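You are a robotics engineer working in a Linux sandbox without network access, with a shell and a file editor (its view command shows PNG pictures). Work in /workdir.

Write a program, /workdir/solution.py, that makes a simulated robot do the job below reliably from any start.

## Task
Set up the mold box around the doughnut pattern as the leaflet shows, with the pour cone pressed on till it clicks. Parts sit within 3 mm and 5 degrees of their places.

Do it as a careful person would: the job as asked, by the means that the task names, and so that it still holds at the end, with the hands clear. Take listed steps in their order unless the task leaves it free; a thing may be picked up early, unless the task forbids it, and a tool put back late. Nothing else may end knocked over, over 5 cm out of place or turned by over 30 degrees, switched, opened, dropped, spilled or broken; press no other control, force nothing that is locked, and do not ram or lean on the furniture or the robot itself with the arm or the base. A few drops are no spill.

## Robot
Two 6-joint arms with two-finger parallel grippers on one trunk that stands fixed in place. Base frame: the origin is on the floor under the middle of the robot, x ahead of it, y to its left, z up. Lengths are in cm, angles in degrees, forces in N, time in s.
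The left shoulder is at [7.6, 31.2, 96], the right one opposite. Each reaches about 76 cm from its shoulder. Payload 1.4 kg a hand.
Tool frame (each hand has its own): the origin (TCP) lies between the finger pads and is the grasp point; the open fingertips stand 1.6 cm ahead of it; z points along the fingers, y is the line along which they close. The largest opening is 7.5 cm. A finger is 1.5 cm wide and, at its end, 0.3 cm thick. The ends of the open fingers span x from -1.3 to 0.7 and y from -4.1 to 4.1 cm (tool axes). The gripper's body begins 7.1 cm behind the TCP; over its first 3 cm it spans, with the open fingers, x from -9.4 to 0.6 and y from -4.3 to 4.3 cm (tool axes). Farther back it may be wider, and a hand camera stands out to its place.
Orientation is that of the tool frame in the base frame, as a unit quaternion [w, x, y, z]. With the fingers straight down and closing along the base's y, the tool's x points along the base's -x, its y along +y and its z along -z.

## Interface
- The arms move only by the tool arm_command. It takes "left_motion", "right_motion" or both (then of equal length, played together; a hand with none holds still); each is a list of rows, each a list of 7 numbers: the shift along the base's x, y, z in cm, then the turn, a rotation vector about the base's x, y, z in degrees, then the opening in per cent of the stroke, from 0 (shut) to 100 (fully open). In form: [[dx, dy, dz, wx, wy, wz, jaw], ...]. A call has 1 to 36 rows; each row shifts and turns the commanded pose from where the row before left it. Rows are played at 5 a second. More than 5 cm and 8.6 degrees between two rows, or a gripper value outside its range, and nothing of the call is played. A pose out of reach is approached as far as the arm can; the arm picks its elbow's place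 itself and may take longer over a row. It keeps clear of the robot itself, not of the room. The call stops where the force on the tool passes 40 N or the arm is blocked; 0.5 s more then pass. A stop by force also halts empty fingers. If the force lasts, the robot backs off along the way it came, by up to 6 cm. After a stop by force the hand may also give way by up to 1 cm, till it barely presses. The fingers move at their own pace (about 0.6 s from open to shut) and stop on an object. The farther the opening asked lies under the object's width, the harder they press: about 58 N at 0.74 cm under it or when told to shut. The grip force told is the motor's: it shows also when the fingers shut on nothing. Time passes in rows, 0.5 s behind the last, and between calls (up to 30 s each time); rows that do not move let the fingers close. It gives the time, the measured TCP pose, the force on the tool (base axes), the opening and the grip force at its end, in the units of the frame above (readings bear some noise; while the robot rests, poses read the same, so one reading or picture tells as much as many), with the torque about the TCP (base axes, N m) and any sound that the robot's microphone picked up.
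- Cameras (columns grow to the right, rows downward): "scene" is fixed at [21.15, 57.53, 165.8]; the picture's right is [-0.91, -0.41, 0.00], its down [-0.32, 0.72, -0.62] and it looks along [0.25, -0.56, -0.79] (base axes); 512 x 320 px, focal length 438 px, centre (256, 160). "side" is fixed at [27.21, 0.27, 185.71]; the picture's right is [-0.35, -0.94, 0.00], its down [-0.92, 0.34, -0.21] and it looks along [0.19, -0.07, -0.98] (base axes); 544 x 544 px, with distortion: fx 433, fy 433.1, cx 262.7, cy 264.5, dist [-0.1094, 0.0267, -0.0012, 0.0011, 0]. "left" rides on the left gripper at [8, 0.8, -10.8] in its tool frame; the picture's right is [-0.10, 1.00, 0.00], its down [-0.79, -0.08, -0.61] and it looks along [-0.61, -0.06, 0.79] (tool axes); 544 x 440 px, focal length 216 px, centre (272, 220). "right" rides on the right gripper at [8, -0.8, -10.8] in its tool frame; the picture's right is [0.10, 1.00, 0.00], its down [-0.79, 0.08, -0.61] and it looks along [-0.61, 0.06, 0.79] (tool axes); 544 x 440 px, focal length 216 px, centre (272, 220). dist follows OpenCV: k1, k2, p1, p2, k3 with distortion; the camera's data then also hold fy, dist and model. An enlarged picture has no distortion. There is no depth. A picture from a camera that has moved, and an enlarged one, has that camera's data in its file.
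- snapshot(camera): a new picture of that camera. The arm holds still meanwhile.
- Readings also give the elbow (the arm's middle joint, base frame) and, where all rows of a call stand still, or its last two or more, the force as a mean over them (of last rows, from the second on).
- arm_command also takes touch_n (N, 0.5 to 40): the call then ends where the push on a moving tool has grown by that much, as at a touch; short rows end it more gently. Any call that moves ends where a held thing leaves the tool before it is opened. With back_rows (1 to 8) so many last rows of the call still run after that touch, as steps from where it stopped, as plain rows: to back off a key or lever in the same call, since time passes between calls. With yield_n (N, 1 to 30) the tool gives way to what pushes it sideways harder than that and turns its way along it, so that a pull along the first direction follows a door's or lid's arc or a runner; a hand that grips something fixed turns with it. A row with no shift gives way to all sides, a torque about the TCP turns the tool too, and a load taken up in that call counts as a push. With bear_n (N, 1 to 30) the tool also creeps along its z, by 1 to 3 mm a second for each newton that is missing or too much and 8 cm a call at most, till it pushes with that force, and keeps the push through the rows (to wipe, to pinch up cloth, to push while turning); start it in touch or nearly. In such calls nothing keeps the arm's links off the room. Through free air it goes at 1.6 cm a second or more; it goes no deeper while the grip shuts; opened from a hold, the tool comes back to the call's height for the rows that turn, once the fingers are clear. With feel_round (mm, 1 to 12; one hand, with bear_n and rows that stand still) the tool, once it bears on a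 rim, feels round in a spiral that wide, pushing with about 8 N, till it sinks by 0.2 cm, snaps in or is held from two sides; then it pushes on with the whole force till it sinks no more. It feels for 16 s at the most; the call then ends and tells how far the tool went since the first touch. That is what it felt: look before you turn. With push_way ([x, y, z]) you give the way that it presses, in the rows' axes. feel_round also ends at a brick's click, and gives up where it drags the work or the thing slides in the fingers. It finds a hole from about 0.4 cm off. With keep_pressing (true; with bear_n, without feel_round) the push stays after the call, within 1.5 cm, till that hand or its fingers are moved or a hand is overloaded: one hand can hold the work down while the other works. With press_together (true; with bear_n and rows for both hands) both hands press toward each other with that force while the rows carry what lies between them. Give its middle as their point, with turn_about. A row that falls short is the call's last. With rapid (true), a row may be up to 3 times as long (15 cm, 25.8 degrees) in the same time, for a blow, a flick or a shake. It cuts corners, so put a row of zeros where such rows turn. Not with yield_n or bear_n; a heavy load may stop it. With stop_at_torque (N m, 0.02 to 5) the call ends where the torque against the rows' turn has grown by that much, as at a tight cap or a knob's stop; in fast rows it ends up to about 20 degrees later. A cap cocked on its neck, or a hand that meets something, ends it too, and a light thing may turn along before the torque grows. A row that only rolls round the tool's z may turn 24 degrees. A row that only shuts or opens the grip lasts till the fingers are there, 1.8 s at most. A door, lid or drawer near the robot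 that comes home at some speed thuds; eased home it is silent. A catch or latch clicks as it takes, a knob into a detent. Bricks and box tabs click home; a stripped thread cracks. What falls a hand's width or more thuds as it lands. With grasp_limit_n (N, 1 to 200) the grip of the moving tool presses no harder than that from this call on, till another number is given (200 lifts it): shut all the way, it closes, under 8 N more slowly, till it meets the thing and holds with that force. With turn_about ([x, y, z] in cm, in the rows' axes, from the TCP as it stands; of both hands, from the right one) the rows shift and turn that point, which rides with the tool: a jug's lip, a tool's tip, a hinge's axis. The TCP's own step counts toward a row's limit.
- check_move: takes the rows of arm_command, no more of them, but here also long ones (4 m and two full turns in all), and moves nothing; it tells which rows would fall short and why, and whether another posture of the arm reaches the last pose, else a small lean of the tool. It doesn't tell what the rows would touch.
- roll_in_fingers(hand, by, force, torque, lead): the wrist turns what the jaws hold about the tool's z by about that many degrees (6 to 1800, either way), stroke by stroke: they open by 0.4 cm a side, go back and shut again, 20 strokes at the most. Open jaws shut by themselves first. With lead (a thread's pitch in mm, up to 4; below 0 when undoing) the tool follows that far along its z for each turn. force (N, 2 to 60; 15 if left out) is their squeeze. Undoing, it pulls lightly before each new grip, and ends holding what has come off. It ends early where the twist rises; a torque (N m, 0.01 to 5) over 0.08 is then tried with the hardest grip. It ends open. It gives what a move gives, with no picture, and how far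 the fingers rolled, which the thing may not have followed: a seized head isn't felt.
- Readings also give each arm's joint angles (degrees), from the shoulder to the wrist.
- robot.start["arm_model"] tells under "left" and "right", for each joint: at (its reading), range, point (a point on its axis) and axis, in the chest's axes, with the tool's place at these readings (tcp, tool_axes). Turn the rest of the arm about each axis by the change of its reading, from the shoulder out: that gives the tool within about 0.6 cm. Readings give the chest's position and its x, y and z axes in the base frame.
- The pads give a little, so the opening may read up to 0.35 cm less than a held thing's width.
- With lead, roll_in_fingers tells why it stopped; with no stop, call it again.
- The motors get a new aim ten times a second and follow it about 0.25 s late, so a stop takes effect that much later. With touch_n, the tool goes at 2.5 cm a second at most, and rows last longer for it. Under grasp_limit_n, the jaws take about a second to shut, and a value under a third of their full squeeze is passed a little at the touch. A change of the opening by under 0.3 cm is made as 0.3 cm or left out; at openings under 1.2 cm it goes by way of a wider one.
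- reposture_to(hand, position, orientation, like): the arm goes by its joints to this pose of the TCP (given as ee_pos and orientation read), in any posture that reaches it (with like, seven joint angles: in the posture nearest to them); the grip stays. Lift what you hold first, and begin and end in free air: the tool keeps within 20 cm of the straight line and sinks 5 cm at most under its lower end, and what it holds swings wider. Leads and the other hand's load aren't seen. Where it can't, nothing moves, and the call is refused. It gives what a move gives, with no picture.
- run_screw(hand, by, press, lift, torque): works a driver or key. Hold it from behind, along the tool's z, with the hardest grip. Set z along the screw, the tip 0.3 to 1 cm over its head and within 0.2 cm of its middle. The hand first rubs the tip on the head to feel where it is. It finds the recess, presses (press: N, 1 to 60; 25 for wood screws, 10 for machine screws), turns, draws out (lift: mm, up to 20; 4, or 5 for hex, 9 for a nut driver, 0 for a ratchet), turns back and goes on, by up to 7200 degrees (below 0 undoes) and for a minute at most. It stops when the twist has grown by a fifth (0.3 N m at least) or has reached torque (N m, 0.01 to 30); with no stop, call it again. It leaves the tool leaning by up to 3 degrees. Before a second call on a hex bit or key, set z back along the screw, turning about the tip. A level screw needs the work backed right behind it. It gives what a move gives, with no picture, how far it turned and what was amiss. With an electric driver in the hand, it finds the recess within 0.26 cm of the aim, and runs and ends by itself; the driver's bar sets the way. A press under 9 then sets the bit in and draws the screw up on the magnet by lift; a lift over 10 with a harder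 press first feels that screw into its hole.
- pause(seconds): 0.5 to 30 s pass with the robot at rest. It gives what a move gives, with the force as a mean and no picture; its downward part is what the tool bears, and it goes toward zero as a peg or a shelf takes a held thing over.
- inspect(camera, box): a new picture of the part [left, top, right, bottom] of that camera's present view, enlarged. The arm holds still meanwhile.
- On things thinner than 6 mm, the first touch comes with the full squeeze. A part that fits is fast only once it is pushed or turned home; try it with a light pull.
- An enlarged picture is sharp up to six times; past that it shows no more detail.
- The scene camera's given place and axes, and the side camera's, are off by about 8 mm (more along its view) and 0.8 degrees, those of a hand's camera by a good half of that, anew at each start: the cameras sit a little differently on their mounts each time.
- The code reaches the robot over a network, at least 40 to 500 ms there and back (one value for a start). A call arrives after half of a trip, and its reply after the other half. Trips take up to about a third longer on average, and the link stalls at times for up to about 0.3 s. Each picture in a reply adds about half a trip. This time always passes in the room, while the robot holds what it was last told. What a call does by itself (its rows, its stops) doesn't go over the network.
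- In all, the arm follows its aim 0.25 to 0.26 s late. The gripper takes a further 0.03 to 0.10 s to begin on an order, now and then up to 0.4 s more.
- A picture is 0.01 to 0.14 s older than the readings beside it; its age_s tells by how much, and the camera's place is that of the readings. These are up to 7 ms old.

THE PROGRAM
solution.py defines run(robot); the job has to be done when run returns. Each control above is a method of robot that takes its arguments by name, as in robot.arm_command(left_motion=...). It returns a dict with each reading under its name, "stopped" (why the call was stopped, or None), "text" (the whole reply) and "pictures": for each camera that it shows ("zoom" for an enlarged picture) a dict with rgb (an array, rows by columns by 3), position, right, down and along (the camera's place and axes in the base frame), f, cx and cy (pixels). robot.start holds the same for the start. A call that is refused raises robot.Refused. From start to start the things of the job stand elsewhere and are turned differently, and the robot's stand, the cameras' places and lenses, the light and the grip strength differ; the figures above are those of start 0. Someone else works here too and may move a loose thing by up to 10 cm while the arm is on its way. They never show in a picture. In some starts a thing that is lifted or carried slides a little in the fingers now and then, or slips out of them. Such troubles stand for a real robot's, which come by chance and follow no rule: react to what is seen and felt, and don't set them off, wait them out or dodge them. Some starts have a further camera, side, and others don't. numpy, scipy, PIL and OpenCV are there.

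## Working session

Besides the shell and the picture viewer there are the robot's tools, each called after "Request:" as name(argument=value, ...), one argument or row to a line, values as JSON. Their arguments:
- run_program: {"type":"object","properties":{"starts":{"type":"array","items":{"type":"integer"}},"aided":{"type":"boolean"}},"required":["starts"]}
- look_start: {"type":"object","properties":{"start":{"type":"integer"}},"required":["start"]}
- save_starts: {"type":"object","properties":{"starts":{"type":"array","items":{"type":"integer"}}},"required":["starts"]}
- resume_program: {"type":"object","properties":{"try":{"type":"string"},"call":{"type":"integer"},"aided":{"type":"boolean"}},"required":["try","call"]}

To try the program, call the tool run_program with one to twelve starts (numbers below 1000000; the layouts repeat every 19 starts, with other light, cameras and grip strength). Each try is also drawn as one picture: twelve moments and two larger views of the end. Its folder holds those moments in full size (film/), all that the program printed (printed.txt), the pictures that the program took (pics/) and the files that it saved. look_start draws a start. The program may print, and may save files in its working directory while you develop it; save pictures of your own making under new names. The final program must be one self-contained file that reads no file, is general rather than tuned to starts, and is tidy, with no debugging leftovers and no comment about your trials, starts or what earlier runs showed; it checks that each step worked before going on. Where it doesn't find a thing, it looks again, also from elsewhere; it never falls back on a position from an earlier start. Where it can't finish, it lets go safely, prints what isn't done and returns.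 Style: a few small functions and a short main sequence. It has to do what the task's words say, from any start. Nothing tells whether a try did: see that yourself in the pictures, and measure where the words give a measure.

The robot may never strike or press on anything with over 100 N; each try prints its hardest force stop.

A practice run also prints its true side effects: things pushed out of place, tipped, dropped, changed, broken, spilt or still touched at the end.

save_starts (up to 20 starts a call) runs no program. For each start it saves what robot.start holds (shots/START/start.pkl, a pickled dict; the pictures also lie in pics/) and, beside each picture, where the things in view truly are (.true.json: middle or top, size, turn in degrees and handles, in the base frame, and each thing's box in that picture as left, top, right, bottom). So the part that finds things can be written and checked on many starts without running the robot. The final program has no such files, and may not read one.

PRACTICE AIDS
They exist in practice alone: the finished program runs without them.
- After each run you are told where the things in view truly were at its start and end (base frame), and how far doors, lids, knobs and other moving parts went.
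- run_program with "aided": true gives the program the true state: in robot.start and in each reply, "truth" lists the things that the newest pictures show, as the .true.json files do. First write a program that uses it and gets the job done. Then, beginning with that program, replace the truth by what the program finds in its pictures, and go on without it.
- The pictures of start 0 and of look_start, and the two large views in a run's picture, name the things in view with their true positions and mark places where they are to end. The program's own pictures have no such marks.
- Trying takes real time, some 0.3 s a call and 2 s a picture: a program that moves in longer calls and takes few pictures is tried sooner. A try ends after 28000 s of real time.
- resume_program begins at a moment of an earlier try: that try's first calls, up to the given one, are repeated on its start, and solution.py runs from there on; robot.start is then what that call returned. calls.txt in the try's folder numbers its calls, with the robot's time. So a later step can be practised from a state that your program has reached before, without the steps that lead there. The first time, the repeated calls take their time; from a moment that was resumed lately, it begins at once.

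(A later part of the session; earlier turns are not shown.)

```bash
cd /workdir/dev; cat src/40_arm.py src/50_finding.py
```

```text
# ---------------------------------------------------------------- arms

LINKS = [(0 * Z, Z), (2 * X, Y), (26.4 * Z, Y), (25.2 * Z, Y), (7.39 * Z, X), (0 * Z, Z)]
TCP = np.array([4.43, 0, 16.62])
STRETCH = 51.4                                   # shoulder to wrist with the elbow almost straight
JOINT_RANGE = np.array([[-140, -85, 0, -72, -84, -115], [140, 115, 158, 100, 84, 115]])
JOINT_STIFFNESS = np.repeat([560, 28], 3)        # N cm per degree
STROKE = 7.5
TRUNK_FRONT = 9.3                                # how far ahead of the shoulders the hands must stay
HEADROOM = 13.5                                  # over the table, for crossing it


def chain(base, angles):
    """The frames of the six joints and of the tool."""
    frames = [pose(base)]
    for (offset, axis), angle in zip(LINKS, angles):
        frames.append(frames[-1] @ pose(offset, axis * angle))
    return frames[1:] + [frames[-1] @ pose(TCP)]


def joints(base, tool):
    """Joint angles for a tool pose, and the stretch that it asks for.

    A pose that is too far away is drawn in toward the shoulder, keeping height and orientation.
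    """
    wrist = apply(tool, -TCP) - base
    swing = np.degrees(np.arctan2(wrist[1], wrist[0]))
    axes = (pose(turn=-Z * swing) @ tool)[:3, :3]
    pitch, side, roll = Rotation.from_matrix(axes).as_euler("YXZ")
    out = np.hypot(*wrist[:2]) - 2 - 7.39 * np.sin(pitch)
    up = wrist[2] - 7.39 * np.cos(pitch)
    stretch = np.hypot(out, up)
    length = np.clip(stretch, 5, STRETCH)
    rise = np.arccos(np.clip(up / length, -1, 1))
    shoulder = rise - np.arccos((26.4 ** 2 + length ** 2 - 25.2 ** 2) / (2 * 26.4 * length))
    elbow = np.arccos((length ** 2 - 26.4 ** 2 - 25.2 ** 2) / (2 * 26.4 * 25.2))
    bend = pitch % (2 * np.pi) - shoulder - elbow
    return np.r_[swing, np.degrees([shoulder, elbow, bend, side, roll])], stretch


class Arm:
    """One arm with its camera. Poses are true ones, unless they are called readings or aims."""

    def __init__(self, robot, side):
        self.robot, self.side = robot, side
        self.base = np.r_[robot.start["arm_model"][side]["point"][0][:2], 0] \
            + robot.start["chest position"]
        self.errors = np.zeros(15)           # joint offsets, camera mount, shift of the base
        self.sightings = []                  # pairs of reading and true camera pose
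        self.tcp_seen = None                 # the TCP in camera axes, as the fingertips show it
        self.trim = np.eye(4)                # what the last look at the plate left unexplained
        self.sag = np.zeros(6)
        self.grey = None
        self.jaw = STROKE
        self.clicked = False
        self.held = None                     # the part in the fingers, with its pose in the tool's frame
        self.note(robot.start)
        self.aim = self.reading
        self.mount = inv(self.reading) @ camera_of(robot.start["pictures"][side])

    def note(self, reply):
        w, x, y, z = reply[self.side + "_orientation"]
        self.reading = pose(reply[self.side + "_ee_pos"],
                            Rotation.from_quat([x, y, z, w]).as_rotvec(degrees=True))
        self.gap = reply[self.side + "_finger_gap"]
        self.force = reply[self.side + "_ft_force"]
        self.reply = reply

    def modelled(self, reading, errors):
        return chain(self.base + errors[12:], joints(self.base, reading)[0] + errors[:6])[-1]

    def lens(self, errors):
        return self.mount @ pose(errors[6:9], errors[9:12])

    @property
    def tool(self):
        return self.trim @ self.modelled(self.reading, self.errors)

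    @property
    def load(self):
        return [Thing(self.held.kind, self.tool @ self.held.pose)] if self.held else []

    def carrying(self, frame):
        """The tool pose that gives the held part this pose."""
        return frame @ inv(self.held.pose)

    def angles(self, tool):
        """The joint readings at which the tool truly has this pose, and the stretch."""
        angles, stretch = joints(self.base + self.errors[12:], inv(self.trim) @ tool)
        return angles - self.errors[:6], stretch

    def slack(self, tool):
        """How much farther the arm could stretch at this pose; negative if it is out of reach."""
        angles, stretch = self.angles(tool)
        spare = np.minimum(angles - JOINT_RANGE[0], JOINT_RANGE[1] - angles)[[0, 1, 3, 4, 5]]
        rear = apply(tool, REAR_POINTS)[:, 0].min() - self.base[0] - self.errors[12]
        return min(STRETCH - stretch, stretch - 14, spare.min() / 3, 2 * (rear - TRUNK_FRONT))

    def aim_for(self, tool, push=None, offset=0):
        """The command that brings the tool to a pose, where its load pushes with the given force."""
        angles = self.angles(tool)[0] + self.sag + offset
        if push is not None:
            *frames, end = chain(self.base, angles)
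            tip = apply(end, self.held.place if self.held else 0 * Z)
            torques = [np.cross(tip - frame[:3, 3], push) @ frame[:3, :3] @ axis
                       for frame, (_, axis) in zip(frames, LINKS)]
            angles = angles + torques / JOINT_STIFFNESS
        return chain(self.base, angles)[-1]

    def send(self, aims, pace=3.0, rest=1, **options):
        """Plays straight stretches through the aims, at pace cm a row."""
        rows = []
        for aim in aims:
            step = change(self.aim, aim)
            count = int(max(norm(step[:3]) / pace, norm(step[3:]) / min(7.5, 2 + 2 * pace))) + 1
            rows += [[*(step / count)]] * count
            self.aim = aim
        rows = [[*map(float, row), 100 * self.jaw / STROKE] for row in rows + [[0] * 6] * rest]
        for first in range(0, len(rows), 36):
            self.note(self.robot.arm_command(**{self.side + "_motion": rows[first:first + 36]},
                                             **options))
            text = self.reply["text"]
            self.clicked |= "snap" in text or "click" in text
            halted = self.reply["stopped"] or "out of reach" in text
            if halted:
                self.aim = self.reading
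            if self.held and ("left the tool" in text or self.gap < 0.4 * width(self.held)):
                kind, self.held = self.held.kind, None
                raise Trouble("the %s slipped out of the fingers" % kind)
            if halted:
                return False
        return True

    def move(self, *tools, pace=3.0):
        """Goes through the poses in straight lines, as far as they are within reach."""
        aims, here = [], self.tool
        for tool in tools:
            step = change(here, tool)
            count = int(max(norm(step[:3]) / pace, norm(step[3:]) / 7)) + 1
            aims += [self.aim_for(changed(here, step * (k + 1) / count)) for k in range(count)]
            here = tool
        return self.send(aims, pace * 1.3)

    def travel(self, tool):
        """Goes up, across by the joints and down, so that hand and load pass over everything."""
        points = np.vstack([hand_points(self.jaw)] + ([self.held.corners()] if self.held else []))

        def lifted(frame):
            return raised(frame, max(0, TABLE + HEADROOM - apply(frame, points)[:, 2].min()))

        self.sag = np.zeros(6)
        first, last = (self.angles(lifted(end))[0] for end in (self.tool, tool))
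        count = int(np.abs(last - first).max() / 12) + 2
        way = [lifted(self.trim @ chain(self.base + self.errors[12:], angles + self.errors[:6])[-1])
               for angles in np.linspace(first, last, count)]
        if not self.move(*way, tool):
            raise Trouble("the %s arm was stopped on its way" % self.side)

    def shiver(self, tools, size, fade=False, pushes=None):
        """Goes through the poses, one a row, shaking every joint so that friction can't hold it."""
        aims, pushes = [], [None] * len(tools) if pushes is None else pushes
        for k, (tool, push) in enumerate(zip(tools, pushes)):
            swing = size * (-1) ** k * (1 - (k + 1) / len(tools) if fade else 1)
            aims.append(self.aim_for(tool, push, swing * np.array([0.6, 0.6, 0.8, 1, 1, 1.5])))
        return self.send(aims + [self.aim_for(tools[-1], pushes[-1])], pace=4)

    def guide(self, *stages, size=0.3):
        """Leads the held part through stages of (rows, its pose, the force it pushes with)."""
        tools, pushes = [], []
        for (_, start, before), (rows, end, after) in zip(stages, stages[1:]):
            tools += [self.carrying(frame) for frame in between(start, end, rows)]
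            pushes += list(np.linspace(before, after, rows + 1)[1:])
        return self.shiver(tools, size, pushes=pushes)

    def settle(self, tool, within=0.08):
        """Comes to rest at a pose in free air, learning how far the joints sag below their aims."""
        for _ in range(3):
            self.shiver([tool] * 12, 0.7, fade=True)
            self.sag += 0.8 * np.clip(self.angles(tool)[0] - self.angles(self.tool)[0], -0.6, 0.6)
            if norm(change(self.tool, tool)[:3]) < within:
                break

    def grip(self, opening, force=200):
        self.jaw = opening
        self.send([], rest=2, grasp_limit_n=force)

    def look(self):
        data = self.robot.snapshot(camera=self.side)["pictures"][self.side]
        self.reading = camera_of(data) @ inv(self.mount)
        return self.picture(data, self.reading)

    def picture(self, data, reading):
        tool = self.trim @ self.modelled(reading, self.errors)
        grey = self.grey if self.grey is not None else np.median(data["rgb"][:190], axis=(0, 1))
        return Picture(data, tool @ self.lens(self.errors), grey, gripper(tool, self.gap))

    def zoom(self, picture, points, margin=12):
        """An enlarged picture of the part of this look's picture that holds the points."""
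        pixels = np.clip(picture.project(points), 0, picture.size)
        low, high = pixels.min(0) - margin, pixels.max(0) + margin
        half = picture.size / 2 * np.clip(((high - low) / picture.size).max(), 0.2, 0.9)
        middle = np.clip((low + high) / 2, half, picture.size - half)
        area = [int(v) for v in np.r_[middle - half, middle + half]]
        data = self.robot.inspect(camera=self.side, box=area)["pictures"]["zoom"]
        return Picture(data, picture.camera, self.grey, picture.hand)

    def fingers(self):
        return gripper(self.tool, self.gap)

    def see_fingertips(self, picture):
        """Measures where the TCP lies before the camera, which is not quite where it is said to be."""
        tips, roots = ([Solid(solid.corners + Y * side * self.gap / 2) for side in (1, -1)
                        for solid in finger(side)[part]] for part in (slice(2), slice(2, 4)))
        tips = Thing("fingertips", self.tool, tips)
        zoom = self.zoom(picture, tips.corners(), 25)
        tips = best_fit(zoom, tips, [0.6] * 3 + [0.4] * 3, [Thing("palm", tips.pose, roots)])
        tips = fit(zoom, tips, [0.3] * 6, [Thing("palm", tips.pose, roots)], span=8)
        if tips.support > 0.45:
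            self.tcp_seen = apply(inv(picture.camera), tips.place)

    def calibrate(self):
        """Fits joint offsets, camera mount and base shift to the plate's and the fingertips' looks."""
        likely = np.r_[5, [2.5] * 5, [0.35] * 3, [0.4] * 3, 2.5, 2.5, 1.2]

        def misfit(errors):
            gaps = [change(self.modelled(reading, errors), camera @ inv(self.lens(errors)))
                    / np.repeat([0.12, 0.25], 3) for reading, camera in self.sightings]
            if self.tcp_seen is not None:
                gaps.append((inv(self.lens(errors))[:3, 3] - self.tcp_seen) / 0.05)
            return np.concatenate(gaps + [errors / likely])

        self.errors = least_squares(misfit, self.errors, method="lm", ftol=1e-4).x
        self.trim = np.eye(4)

# ---------------------------------------------------------------- finding things

CELL = 0.25
GRID = np.stack(np.meshgrid(np.arange(22, 92, CELL), np.arange(-55, 55, CELL), indexing="ij"), -1)


def covered(picture, things):
    """A mask of the picture's margin and of the pixels that these things or the hand take up."""
    mask = np.pad(np.zeros(picture.size[::-1] - 2, np.float32), 1, constant_values=1)
    for thing in [*things, *picture.hand]:
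        for solid in thing.shape:
            corners = np.clip(picture.project(apply(thing.pose, solid.corners)), -9e3, 9e3)
            cv2.fillConvexPoly(mask, cv2.convexHull(corners.astype(np.int32)), 1)
    return cv2.dilate(mask, np.ones((7, 7)))


def plan_view(picture, image, height):
    """An image of the picture laid onto the level at this height over the table."""
    return sample(image, picture.project(np.dstack([GRID, np.full(GRID.shape[:2], TABLE + height)])))


def peaks(score, count, apart):
    """The highest cells of a plan view, as (score, x, y), at least so many cm apart."""
    score, found = score.copy(), []
    for _ in range(count):
        cell = np.unravel_index(np.argmax(score), score.shape)
        found.append((score[cell], *GRID[cell]))
        score[norm(GRID - GRID[cell], axis=2) < apart] = -np.inf
    return found


def plate_guesses(picture):
    """Plate poses whose rim and sockets line up with the directions of the picture's edges."""
    view = cv2.GaussianBlur(plan_view(picture, picture.rgb, PLATE_TOP), (0, 0), 0.7)
    seen = plan_view(picture, covered(picture, []), PLATE_TOP) < 0.1
    slope = cv2.Sobel(view, -1, 0, 1) + 1j * cv2.Sobel(view, -1, 1, 0)
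    field = (slope ** 2).sum(2) / ((np.abs(slope) ** 2).sum(2) + 0.06) * seen
    field = [cv2.GaussianBlur(np.float32(part), (0, 0), 1.5) for part in (field.real, field.imag)]
    sides = [(solid.corners[:, :2].mean(0), np.ptp(solid.corners[:, 0]) / 2)
             for solid in SHAPES["plate"]]
    rim = np.array([(complex(*middle) + normal * half * (1 + 1j * t), normal)
                    for middle, half in sides for normal in (1, 1j, -1, -1j)
                    for t in np.linspace(-0.9, 0.9, 30 if half > 2 else 5)])
    guesses = []
    for yaw, scale in itertools.product(range(-45, 45, 5), (0.92, 1, 1.08)):
        places, normals = (rim * np.exp(1j * np.radians(yaw))).T
        cells = np.rint(np.c_[places.real, places.imag] * scale / CELL).astype(int) + 54
        kernel = np.zeros((109, 109), complex)
        np.add.at(kernel, tuple(cells.T), normals ** 2)
        score = cv2.filter2D(field[0], -1, kernel.real) + cv2.filter2D(field[1], -1, kernel.imag)
        value, x, y = peaks(score, 1, 0)[0]
        guesses.append((value, x, y, yaw, scale))
    poses = []
    for _, x, y, yaw, scale in sorted(guesses, reverse=True)[:5]:
        place = picture.eye + (np.array([x, y, TABLE + PLATE_TOP]) - picture.eye) / scale
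        poses.append(pose(place, Z * yaw))
    return poses


def find_plate(picture, plate, parts):
    """The plate with these parts on it, wherever in the picture it is now, or None."""
    fits = []
    for guess in [plate.pose] + plate_guesses(picture):
        guess = guess @ pose(turn=Z * 90 * round((yaw_of(plate.pose) - yaw_of(guess)) / 90))
        fits.append(fit(picture, Thing("plate", guess), [1, 1, 1.5, 4, 4, 4], picture.hand,
                        riders=[part.moved(guess @ inv(plate.pose)) for part in parts]))
    best = max(fits, key=lambda found: found.count * found.support)
    return best if best.support > (0.7 if parts else 0.85) and best.count > 70 else None


def table_grey(picture, plate):
    angles = np.radians(np.arange(0, 360, 3))
    ring = [(r * np.cos(a), r * np.sin(a), -PLATE_TOP) for r in (12.5, 15) for a in angles]
    pixels = picture.project(apply(plate.pose, ring))
    return np.median(sample(picture.data["rgb"], pixels[picture.contains(pixels)]), 0)


def agreement(pictures, measure, heights, known=()):
    """Plan view of how well all pictures, at all these heights, bear out a measure of colour."""
    total = 0
    for picture in pictures:
        seen = 1 - covered(picture, known)
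        image = np.float32(np.dstack([measure(picture.rgb) * seen, seen]))
        total = total + sum(plan_view(picture, image, height) for height in heights)
    return total[..., 0] / (total[..., 1] + 0.3 * len(heights))


def blobs(pictures, colour, heights, size, known, count):
    """The places in plan where patches of a colour, of about this radius, stand out most."""
    score = agreement(pictures, lambda rgb: likeness(colour, rgb), heights, known)
    score = (cv2.GaussianBlur(score, (0, 0), size / CELL)
             - cv2.GaussianBlur(score, (0, 0), (2 * size + 1.5) / CELL))
    return [(x, y) for value, x, y in peaks(score, count, 2.5 * size + 1) if value > 0.04]


def showing(pictures, thing, others):
    """The pictures that show most of a thing, the best first."""
    points = apply(thing.pose, surface(thing.shape, thing.radius / 6))

    def share(picture):
        seen = picture.contains(picture.project(points))
        for other in others + picture.hand:
            seen &= ~other.blocks(picture.eye, points)
        return seen.mean()

    rated = [(share(picture), norm(picture.eye - thing.place), picture) for picture in pictures]
    return [picture for seen, _, picture in sorted(rated, key=lambda r: r[1] / (r[0] + 0.01) ** 4)
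            if seen > 0.4]


def slid(thing, seen):
    """The thing, shifted along the table and turned about the vertical to where it was seen."""
    step = change(pose(thing.middle), seen.pose @ inv(thing.pose) @ pose(thing.middle))
    return thing.moved(changed(pose(thing.middle), step * [1, 1, 0, 0, 0, 1]) @ pose(-thing.middle))


def confirm(guess, pictures, known, doubt=0.7, yaws=(0,)):
    """How well several pictures bear a guess out (0 to 1), and the thing as they show it."""
    fits = []
    for picture in showing(pictures, guess, known)[:4]:
        span = np.clip(2.5 * doubt * picture.focal / norm(guess.place - picture.eye), 5, 48)
        tries = [fit(picture, Thing(guess.kind, guess.pose @ pose(turn=Z * yaw), guess.shape),
                     [doubt, doubt, 0.2, 0.5, 0.5, 8], known + picture.hand, span, pose(guess.middle))
                 for yaw in yaws]
        fits.append(max(tries, key=lambda found: found.support))
    if len(fits) < 2:
        return 0, guess
    merits = [np.mean([other.support * ramp(norm(other.middle - found.middle), 2, 0.7)
                       for other in fits]) + 0.01 * found.support for found in fits]
    return max(merits), slid(guess, fits[np.argmax(merits)])


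def colour_evidence(picture, kind, known):
    """An image that is positive where a new part of a kind shows, and negative where none can be."""
    lit = ramp(picture.rgb[..., 0], 0.7, 0.95) if kind == "doughnut" else 1      # its shadow is tinged
    match = np.maximum(likeness(kind, picture.rgb) * lit, 0.4 * covered(picture, known))
    match[covered(picture, [thing for thing in known if thing.kind == kind]) > 0] = 0.4
    return cv2.GaussianBlur(np.float32(match - 0.5), (0, 0), 1.2)


def coverage(picture, evidence, clouds):
    """For each cloud of points, roughly the sum of the evidence over the area that it covers."""
    pixels = picture.project(clouds)
    spread = pixels - pixels.mean(1, keepdims=True)
    area = np.sqrt(np.abs(np.linalg.det(spread.transpose(0, 2, 1) @ spread)))
    return area * sample(evidence, pixels).mean(1)


def hunt(kind, place, pictures, known):
    """A part near a place that may lie any way: the pose that covers its colour in all pictures."""
    pictures = showing(pictures, Thing(kind, pose(place - Z * HEIGHT[kind] / 2)), [])[:10]
    images = [colour_evidence(picture, kind, known) * norm(picture.eye - place) ** 2
              for picture in pictures]
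    points = surface(SHAPES[kind], HEIGHT[kind] / 5) - Z * HEIGHT[kind] / 2
    points = points[norm(points[:, :2], axis=1) > 1.6] if kind == "doughnut" else points
    random, count = np.random.default_rng(0), 1200
    places, turns = np.array([place]), np.eye(3)[None]
    for width in 1.6 * 0.76 ** np.arange(15):
        pick = np.arange(count) % len(places)
        steps = width * random.normal(size=(count, 6)) * random.uniform(size=(count, 1))
        places = places[pick] + 2 * steps[:, :3]
        turns = Rotation.from_rotvec(steps[:, 3:]).as_matrix() @ turns[pick]
        clouds = 0.92 * points @ turns.transpose(0, 2, 1)
        places[:, 2] = np.maximum(places[:, 2], TABLE - clouds[..., 2].min(1))
        score = sum((coverage(picture, image, places[:, None] + clouds)
                     for picture, image in zip(pictures, images)), np.zeros(count))
        if kind == "doughnut":
            score[np.abs(turns[:, 2, 2]) < 0.7] = -np.inf        # it can't stand on its rim
        best = np.argsort(-score)[:30]
        places, turns = places[best], turns[best]
    turn = Rotation.from_matrix(turns[0]).as_rotvec(degrees=True)
    return Thing(kind, pose(places[0], turn) @ pose(-Z * HEIGHT[kind] / 2))


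def polished(part, pictures, known):
    """The part, shifted and turned freely to fit its outline in one picture after the other."""
    for picture in 2 * showing(pictures, part, known)[3::-1]:
        span = np.clip(picture.focal / norm(part.middle - picture.eye), 5, 24)
        seen = fit(picture, part, [0.3] * 3 + [4] * 3, known + picture.hand, span, pose(part.middle))
        part = seen if seen.support > 0.5 else part
    return part


def rested(part, level):
    """The part with its stablest face flat on a level over the table, if it nearly lies so."""
    faces = Solid(part.corners() - part.middle).planes
    faces = faces[faces[:, 2] < -0.95]
    if len(faces):
        *normal, depth = faces[np.argmax(faces[:, 3])]
        height = TABLE + level - depth
        if abs(part.middle[2] - height) < 0.55:
            turn = Rotation.align_vectors([-Z], [normal])[0].as_rotvec(degrees=True)
            return part.moved(pose([*part.middle[:2], height], turn) @ pose(-part.middle))
    return part


def oriented(doughnut, pictures, known):
    """The doughnut, turned over if need be so that its own z points to the side with the icing."""
    angles = np.radians(np.arange(0, 360, 15))
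    ring = apply(doughnut.pose, [(1.9 * np.cos(a), 1.9 * np.sin(a), 0.95) for a in angles]) + 0.8 * Z
    iced = np.median([likeness("icing", sample(picture.rgb, picture.project(ring))).mean()
                      for picture in showing(pictures, doughnut, known)[:3]] or [0]) > 0.25
    flip = pose(Z * HEIGHT["doughnut"], Y * 180)
    return doughnut if iced == (tilt_of(doughnut.pose) < 90) else Thing("doughnut", doughnut.pose @ flip)


def detect_clutter(pictures, known):
    """Low coloured things other than the known ones, as columns."""
    score = agreement(pictures, lambda rgb: ramp(np.ptp(rgb, axis=-1) / rgb.max(-1).clip(0.5),
                                                 0.15, 0.3), (1, 2.8))
    places = GRID[::5, ::5][score[::5, ::5] > 0.85]
    for thing in known:
        places = places[thing.distance(np.c_[places, np.full(len(places), TABLE + 1)]) > 1.2]
    return [Thing("clutter", pose([x, y, TABLE])) for x, y in places
            if any(norm(thing.place[:2] - (x, y)) < 16 for thing in known)]
```

```bash
cd /workdir/dev; cat src/60_planning.py src/70_bench.py
```

```text
# ---------------------------------------------------------------- ways into the seats

Plan = namedtuple("Plan", "cost arm grip start goal stages last")
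STRAIGHT = [(0, [], np.eye(4))]                  # the way to a place in the open
RACK_SLOTS = [pose([0, RACK_PITCH * k, RACK_FLOOR]) for k in (-1.5, -0.5, 0.5, 1.5)]


def seats(kind):
    """Where parts of a kind belong, in the plate's frame."""
    if kind == "post":
        return [pose([SOCKET_OFFSET * i, SOCKET_OFFSET * j, -SOCKET_DEPTH]) for i, j in CORNERS]
    if kind == "panel":
        return [pose(turn=Z * angle) @ pose(Y * SOCKET_OFFSET) for angle in (0, 90, 180, 270)]
    return [pose(Z * (PIN_SHOULDER if kind == "cone" else 0))]


def corner_first(i, j):
    """Stages that dip one corner of a post into its socket, slide it home and right the post."""
    def leaning(lean, inset, depth):
        corner = np.array([i, j, 0])
        return pose(corner * (1.03 - inset) + Z * (SOCKET_DEPTH - depth),
                    np.cross(Z, corner) * lean) @ pose(-corner)

    down = 5 if i > 0 else 1.5
    return [(0, leaning(11, 0.35, -0.7), (0, 0, 0)),
            (6, leaning(11, 0.35, 0.4), (0, 0, -1.5)),
            (6, leaning(11, 0.3, 0.45), (0, 2.5 * j, -2)),
            (6, leaning(11, 0, 0.5), (2 * i, 2 * j, -down)),
            (12, leaning(0, 0, 0.6), (2 * i, 2 * j, -0.9 * down))]


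def edge_first(side, rest):
    """Stages that rub one lower edge of a panel into the slots, then right it to a lean of rest."""
    def leaning(lean, inset, depth):
        return pose([0, side * (0.31 - inset), HEIGHT["panel"] - depth],
                    -X * side * lean) @ pose(-Y * side * PANEL_THICKNESS / 2)

    return [(0, leaning(17, 0.4, -0.6), (0, 0, 0)),
            (5, leaning(17, 0.4, 0.1), (0, 0, -0.3)),
            (5, leaning(17, 0.4, 0.2), (0, 0, -2.2)),
            (12, leaning(17, 0, 0.2), (0, 1.2 * side, -2.8)),
            (8, leaning(17, 0.4, 0.2), (0, -0.6 * side, -3)),
            (12, leaning(17, 0, 0.3), (0, 1.4 * side, -3.2)),
            (14, leaning(rest, 0.06, 0.55), (0, 0.4 * side, -3.5))]


def entries(kind):
    """Ways into a seat: (cost, stages of rows, pose in the seat's frame and push, pose to let go at).

    A panel whose slots are almost out of reach is let go while it still leans toward the hand.
    """
    if kind == "post":
        return [(0 if i > 0 else 4, corner_first(i, j), np.eye(4)) for i, j in CORNERS]
    if kind == "panel":
        return [(0, edge_first(side, 0), np.eye(4)) for side in (1, -1)] + [
            (1 + rest / 3, edge_first(side, rest), edge_first(side, rest)[-1][1] @ pose(-Z * 5 / rest))
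            for side in (1, -1) for rest in (4, 8, 12)]
    return [(0, [(0, pose(Z * (3.2 if kind == "doughnut" else 1.4)), (0, 0, 0)),
                 (12, pose(Z * 0.4), (0, 0, 0))], np.eye(4))]


# ---------------------------------------------------------------- planning grasps

def clearance(points, obstacles):
    points = points[points[:, 2] < max(points[:, 2].min() + 0.1, TABLE + 10)]
    gaps = [points[:, 2].min() - TABLE, 2]
    for thing in obstacles:
        near = points[norm(points[:, :2] - thing.middle[:2], axis=1) < thing.radius + 2]
        if len(near):
            gaps.append(thing.distance(near).min())
    return min(gaps)


def grip_at(point, tilt, bite):
    """A tool pose whose fingers hold a point that lies bite cm ahead of the TCP."""
    return tool_pose(point, 0, tilt) @ pose(-Z * bite)


def grips(kind, rough=False):
    """Ways to hold a part: (cost, tool pose in the part's frame).

    Those with an added cost are for a part that lies on its side. Rough ones only serve to shift it.
    """
    height, bite, best = {"doughnut": (1.0, 1.15, 20), "cone": (2.9, 0.6, 20),
                          "post": (5.2, 0.0, 50), "panel": (4.4, 0.0, 25)}[kind]
    ways = [(abs(tilt - best) / 30 + abs(along) / 4, grip_at([along, 0, height], tilt, bite))
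            for tilt in range(10, 75, 5)
            for along in ((-3.6, -2.4, -1.2, 0, 1.2) if kind == "panel" else (0,))]
    if kind == "post":
        ways += [(1, grip_at(Z * height, tilt, 1.0)) for tilt in range(55, 75, 5) for height in (5.2, 5.8)]
    if kind == "post" and rough:
        ways += [(1, grip_at(Z * 3.5, tilt, 1.0)) for tilt in (90, 100, 110, 120, 128, 135)]
        ways += [(2, pose(turn=Z * yaw) @ grip_at(Z * 5.2, tilt, 0.6))
                 for tilt in range(40, 70, 5) for yaw in (30, 45, 60)]
    if kind == "doughnut" and rough:
        ways += [(1, grip_at(Z * 0.85, tilt, 1.0)) for tilt in (135, 140, 145, 150, 210, 215, 220)]
    if kind == "cone" and rough:
        ways += [(1, grip_at(Z * height, tilt, 0.7)) for tilt in range(50, 320, 10)
                 for height in (0.7, 2.9)]
        ways += [(2, pose(Z * 1.8, X * 90) @ grip_at(0 * Z, 0, 0.7))]
    if kind == "panel":
        ways += [(2 + abs(tilt) / 20, pose([along, 0, HEIGHT[kind] / 2], X * roll)
                  @ grip_at(0 * Z, tilt, 1.2 + 0.01 * abs(tilt)))
                 for tilt in range(-30, 40, 10) for along in (-2, 0, 2) for roll in (90, -90)]
    return ways


def turned(kind, frame, flips):
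    """The poses of a part that can't be told apart from this one."""
    step = {"post": 90, "panel": 180}.get(kind, 15)
    frames = [frame]
    if flips and kind in ("post", "panel"):
        frames.append(frame @ pose(Z * HEIGHT[kind], Y * 180))
    return [each @ pose(turn=Z * angle) for each in frames for angle in range(0, 360, step)]


def strain(arm, tools, opening, obstacles):
    """How awkward it is for the arm to take all these poses; infinite if it can't."""
    if tools[0][2, 2] > 0.3 or arm.slack(tools[0]) < 0.2:
        return np.inf
    slack = min(arm.slack(tool) for tool in tools + [backed(tools[-1], 2)])
    if slack < 0.2:
        return np.inf
    room = min(clearance(apply(tool, hand_points(opening)), obstacles) for tool in tools)
    twist = np.abs(arm.angles(tools[0])[0][4:]).sum() / 200
    return twist + 2.5 * ramp(slack, 3, 0) ** 2 + 3 * ramp(room, 1.3, 0) ** 2 if room > 0.1 else np.inf


def stances(holds, kind, frame, ways, obstacles, skews=(0,)):
    """For each hold (arm, cost, grip), the best (cost, part's pose, stages, last pose) at a place.

    With skews, the fingers may come at an angle and turn the part straight as they shut.
    """
    table, middle = [], Thing(kind, frame).middle
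    frames = [(abs(skew) / 12, each) for skew in skews
              for each in turned(kind, pose(middle, Z * skew) @ pose(-middle) @ frame, ways is STRAIGHT)]
    for arm, cost, grip in holds:
        opening = width(Thing(kind, inv(grip))) + (1.8 if ways is STRAIGHT else 1)
        rated = []
        for (skew, seat), (extra, stages, last) in itertools.product(frames, ways):
            tools = [seat @ each @ grip for each in [last] + [stage[1] for stage in stages[1::-1]]]
            effort = strain(arm, tools, opening + skew, obstacles)
            rated.append((cost / 2 + skew + extra + effort, seat, stages, last))
        table.append(min(rated, key=lambda stance: stance[0]))
    return table


def best_transfer(holds, takings, settings):
    """The cheapest plan from the tables of stances at its two ends."""
    return min((Plan(taking[0] + setting[0], arm, grip, taking[1], *setting[1:])
                for (arm, _, grip), taking, setting in zip(holds, takings, settings)),
               key=lambda plan: plan.cost)


# ---------------------------------------------------------------- the bench

VIEWS = [([40, 8, 99], -5, 18), ([44, 6, 97], -25, 28), ([46, 16, 97], -70, 25),
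         ([43, 24, 101], 0, 30), ([40, 36, 102], -20, 12), ([35, 24, 101], 0, 3)]
DETOURS = [((0, 0, 0), 0), ((0, 0, 0), 0), ((7, 2, -3), -12), ((-3, -4, 0), 12)]
PARKING = ([29, 41, 101], -55, 15)
LOOKS = {"post": ("post", (0.5, 3.5, 6.5), 0.4, 0.55),   # colour, the heights at which it shows on a
         "cone": ("cone", (2, 3.4), 0.7, 0.77),          # standing part, radius, and the merit that
         "doughnut": ("icing", (1.4,), 1.5, 0.55),       # sets the part apart from other things
         "panel": ("panel", (), 1.5, 0.5)}


def mirrored(arm, view):
    """A view, given for the left arm, as a tool pose of either arm."""
    (x, y, z), heading, tilt = view
    side = np.sign(arm.base[1])
    return tool_pose([x, y * side, z], heading * side, tilt)


class Bench:
    """What is known of the things on the table. The plate, as last surveyed, fixes the frame."""

    def __init__(self, robot):
        self.arms = [Arm(robot, side) for side in ("left", "right")]
        self.surveys = 0
        self.plate = Thing("plate", pose(Z * TABLE))
        self.rack = Thing("rack", pose(Z * TABLE))
        self.loose = [Thing("panel", self.rack.pose @ slot) for slot in RACK_SLOTS]   # parts to be set
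        self.mounted = []                    # parts in their seats
        self.clutter = []                    # other things to keep clear of
        self.vacated = []                    # places on the table that parts were taken from
        self.tried = []                      # arms and grips that have not brought this step home

    def things(self, but=None):
        everything = [Thing("pin", self.plate.pose), self.rack, *self.mounted, *self.loose, *self.clutter]
        return [thing for thing in everything if thing is not but]

    def obstacles(self, but=None):
        return self.things(but) + [Thing("slab", self.plate.pose)]

    def screens(self, but=None):
        """The things that may hide others in a picture."""
        return [thing for thing in self.things(but) if thing.kind != "clutter"] \
            + [Thing("slab", raised(self.plate.pose, -0.2))]

    def free_seats(self, kind):
        """The seats of a kind that are still empty, farthest first."""
        free = [seat for seat in self.plate.pose @ seats(kind) if not any(
            part.kind == kind and norm(part.place - seat[:3, 3]) < 1 for part in self.mounted)]
        return sorted(free, key=lambda seat: -seat[0, 3])

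    def wanting(self):
        """The kinds of the parts that are still to be set, in the leaflet's order."""
        return [kind for kind in HEIGHT for _ in self.free_seats(kind)]

    def park(self, arm):
        if norm(change(arm.tool, mirrored(arm, PARKING))) > 8:
            arm.trim = np.eye(4)
            arm.travel(mirrored(arm, PARKING))

    def partner(self, arm):
        return self.arms[self.arms[0] is arm]

    def come_to(self, arm, tool, but=None):
        """Brings the hand to a pose. Where things stand close by, it first comes to rest above them."""
        points = np.vstack([hand_points(arm.jaw)] + [apply(inv(arm.tool), part.corners())
                                                     for part in arm.load])
        above = tool
        while clearance(apply(above, points), self.obstacles(but)) < 1.2:
            above = raised(above, 1)
        arm.travel(above)
        if above is not tool:
            arm.settle(above, 0.2)
            self.align(arm, arm.look())
            arm.move(tool, pace=1.0)

    def sight(self, arm, picture):
        """Uses a picture from afar to calibrate the arm against the plate."""
        shift = None
        if arm.sightings:
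            shift = self.locate(picture, [0.5] * 3 + [1.5] * 3, 12, picture.camera)
        elif seen := find_plate(picture, self.plate, self.mounted):
            arm.grey = table_grey(picture, seen)
            if not self.partner(arm).sightings:
                flat = pose([*seen.place[:2], TABLE + PLATE_TOP], Z * yaw_of(seen.pose))
                self.plate, *self.mounted = (thing.moved(flat @ inv(self.plate.pose))
                                             for thing in [self.plate, *self.mounted])
            shift = self.plate.pose @ inv(seen.pose)
        if shift is not None:
            if arm.tcp_seen is None:
                arm.see_fingertips(picture)
            arm.sightings.append((arm.reading, shift @ picture.camera))
            arm.calibrate()

    def views(self, arm):
        """Poses to look from: high over the table, then, once the plate is known, low before it.

        The high ones differ from survey to survey, so that nothing stays hidden.
        """
        shift, turn = DETOURS[self.surveys % len(DETOURS)]
        for place, heading, tilt in VIEWS:
            view = mirrored(arm, (np.add(place, shift), heading + turn, tilt))
            yield view if arm.slack(view) > 0 else mirrored(arm, (place, heading, tilt))
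        if arm.sightings:
            way = self.plate.place - arm.base
            for swing, tilt in ((-30, 40), (30, 25)):
                view = tool_pose(self.plate.place - 5 * way / norm(way) + 13 * Z,
                                 np.degrees(np.arctan2(way[1], way[0])) + swing, tilt)
                if arm.slack(view) > 0:
                    yield view

    def survey(self):
        """Looks the table over with both hands: which parts are still to be set, and where they are."""
        pictures = []
        for arm in self.arms:
            arm.trim, arm.sightings = np.eye(4), []
        for arm in self.arms:
            self.park(self.partner(arm))
            arm.jaw, looks = STROKE, []
            for view in self.views(arm):
                arm.travel(view)
                arm.settle(view)
                picture = arm.look()
                looks.append((picture.data, arm.reading))
                self.sight(arm, picture)
            pictures += [arm.picture(*look) for look in looks]
        self.surveys += 1
        if min(len(arm.sightings) for arm in self.arms) < 3:
            raise Trouble("the base plate was not found")
        racked = [part for part in self.loose if part.kind == "panel" and tilt_of(part.pose) < 1]
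        self.loose, self.clutter = [], []
        self.mounted = [part for part in self.mounted if part.kind != "panel"
                        or confirm(part, pictures, self.screens(part), 0.3)[0] > 0.6]
        if racked:
            self.find_rack(pictures, racked)
        for kind in LOOKS:
            self.find_parts(pictures, kind)
        self.clutter = detect_clutter(pictures, self.obstacles())

    def find_rack(self, pictures, panels):
        """Finds the rack by the row of panels that it should still hold."""
        row = pose(np.mean([panel.place for panel in panels], 0), Z * yaw_of(self.rack.pose))
        shape = [Solid(apply(inv(row), panel.corners())) for panel in panels]
        known = [thing for thing in self.screens() if thing is not self.rack]
        rated = [confirm(Thing("panels", pose([x, y, row[2, 3]], Z * yaw_of(row)), shape),
                         pictures, known, 1.25, range(-80, 90, 20))
                 for x, y in blobs(pictures, "panel", (3, 5.5), 3, known, 5)]
        rated = [confirm(Thing("panels", found.pose @ pose(Y * RACK_PITCH * k), shape), pictures, known, 0.5)
                 for _, found in sorted(rated, key=lambda pair: -pair[0])[:2] for k in (-1, 0, 1)]
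        merit, found = max(rated, key=lambda pair: pair[0], default=(0, None))
        if merit > 0.45:
            self.rack = self.rack.moved(found.pose @ inv(row))
            self.loose += [panel.moved(found.pose @ inv(row)) for panel in panels]

    def missing(self, kind):
        return len(self.free_seats(kind)) - sum(part.kind == kind for part in self.loose)

    def standing(self, pictures, kind):
        """What may be parts of a kind that stand on the table, as (merit, part)."""
        colour, heights, size, _ = LOOKS[kind]
        rated = [confirm(Thing(kind, pose([x, y, TABLE])), pictures, self.screens(), 0.5 + size / 4,
                         (0, 30, 60) if kind == "post" else (0,))
                 for x, y in blobs(pictures, colour, heights, size, self.things(), 14 if kind == "post" else 5)]
        return [(merit, part) for merit, part in rated if self.level(part) == 0]

    def strayed(self, pictures, kind):
        """What may be parts of a kind that have fallen, or are in or on their seats, as (merit, part)."""
        size, known, free = LOOKS[kind][2] + 0.4, self.things(), self.free_seats(kind)
        places = [(x, y, TABLE + height) for height in (1, 3.2)
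                  for x, y in blobs(pictures, kind, (height,), size, known, self.missing(kind) + 3)]
        places += [apply(seat, Z * 1.3 * HEIGHT[kind]) for seat in free]
        guesses = [hunt(kind, np.array(place), pictures, known) for place in places]
        guesses += [polished(guess, pictures, self.screens()) for guess in guesses]
        guesses = [rested(guess, self.level(guess)) for guess in guesses] \
            + [guess for guess in guesses if kind == "post" and self.on_plate(guess)]
        return [confirm(guess, pictures, self.screens()) for guess in guesses] + [
            confirm(Thing(kind, raised(seat, lift)), pictures, self.screens(), 0.3)
            for seat in free for lift in (np.arange(0, 5.5, 0.7) if kind == "panel" else (0,))]

    def adopt(self, pictures, rated, enough):
        """Takes the best of these finds for parts that are missing; some may turn out to be seated."""
        for k, (merit, part) in enumerate(rated):
            if part.kind == "doughnut":          # with no icing in view, it looks much like wood
                part = oriented(part, pictures, self.screens())
                merit -= 0.3 * upturned(part)
            rated[k] = merit - 0.3 * ramp(norm(part.middle - self.plate.place), 45, 60), part
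        for merit, part in sorted(rated, key=lambda pair: -pair[0]):
            kind = part.kind
            new = all(other.distance(part.middle) > 0.6
                      for other in self.loose + self.mounted if other.kind == kind)
            if merit > enough and new and self.missing(kind) > 0:
                upright = kind != "cone" and abs(part.pose[2, 2]) > 0.98 and not upturned(part)
                homes = [Thing(kind, seat) for seat in self.free_seats(kind)]
                homes = [home for home in homes if upright and norm(home.middle - part.middle) < 0.5]
                self.mounted += homes
                self.loose += [] if homes else [part]

    def find_parts(self, pictures, kind):
        """Finds the parts of a kind that are not accounted for. A fallen cone may pass for standing."""
        standing = self.standing(pictures, kind) if kind != "panel" and self.missing(kind) > 0 else []
        if kind != "cone":
            self.adopt(pictures, list(standing), 0.75)
        if self.missing(kind) > 0:
            self.adopt(pictures, standing + self.strayed(pictures, kind), LOOKS[kind][3])

    def on_plate(self, part):
        return Thing("slab", self.plate.pose).distance([*part.middle[:2], TABLE + 0.5]) < 0

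    def level(self, part):
        """The height over the table of what a part most likely rests on."""
        if self.rack.distance([*part.middle[:2], TABLE + 0.5]) < 0:
            return RACK_FLOOR if part.kind == "panel" and abs(part.pose[2, 2]) > 0.9 else RACK_TOP
        return PLATE_TOP * self.on_plate(part)

    def locate(self, picture, spread, span, pivot):
        """How the camera's believed pose must move for the plate and its parts to fit the picture."""
        riders = [part for part in self.mounted if part.kind != "doughnut"]
        hiding = [thing for thing in self.screens() if thing not in riders] + picture.hand \
            + [part for arm in self.arms for part in arm.load]
        seen = fit(picture, self.plate, spread, hiding, span, pivot, riders)
        if seen.support > (0.7 if riders else 0.8) and seen.count > 50:
            return self.plate.pose @ inv(seen.pose)
        return None

    def align(self, arm, picture, doubt=0.3):
        """Uses a picture from near the plate to trim the arm's idea of where its hand is."""
        span = max(8, 4 * doubt * picture.focal / norm(picture.eye - self.plate.place))
        shift = self.locate(picture, [doubt] * 3 + [2.5 * doubt] * 3, span, arm.tool)
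        if shift is not None:
            arm.trim, picture.camera = shift @ arm.trim, shift @ picture.camera
            picture.hand = arm.fingers()
        return shift is not None
```

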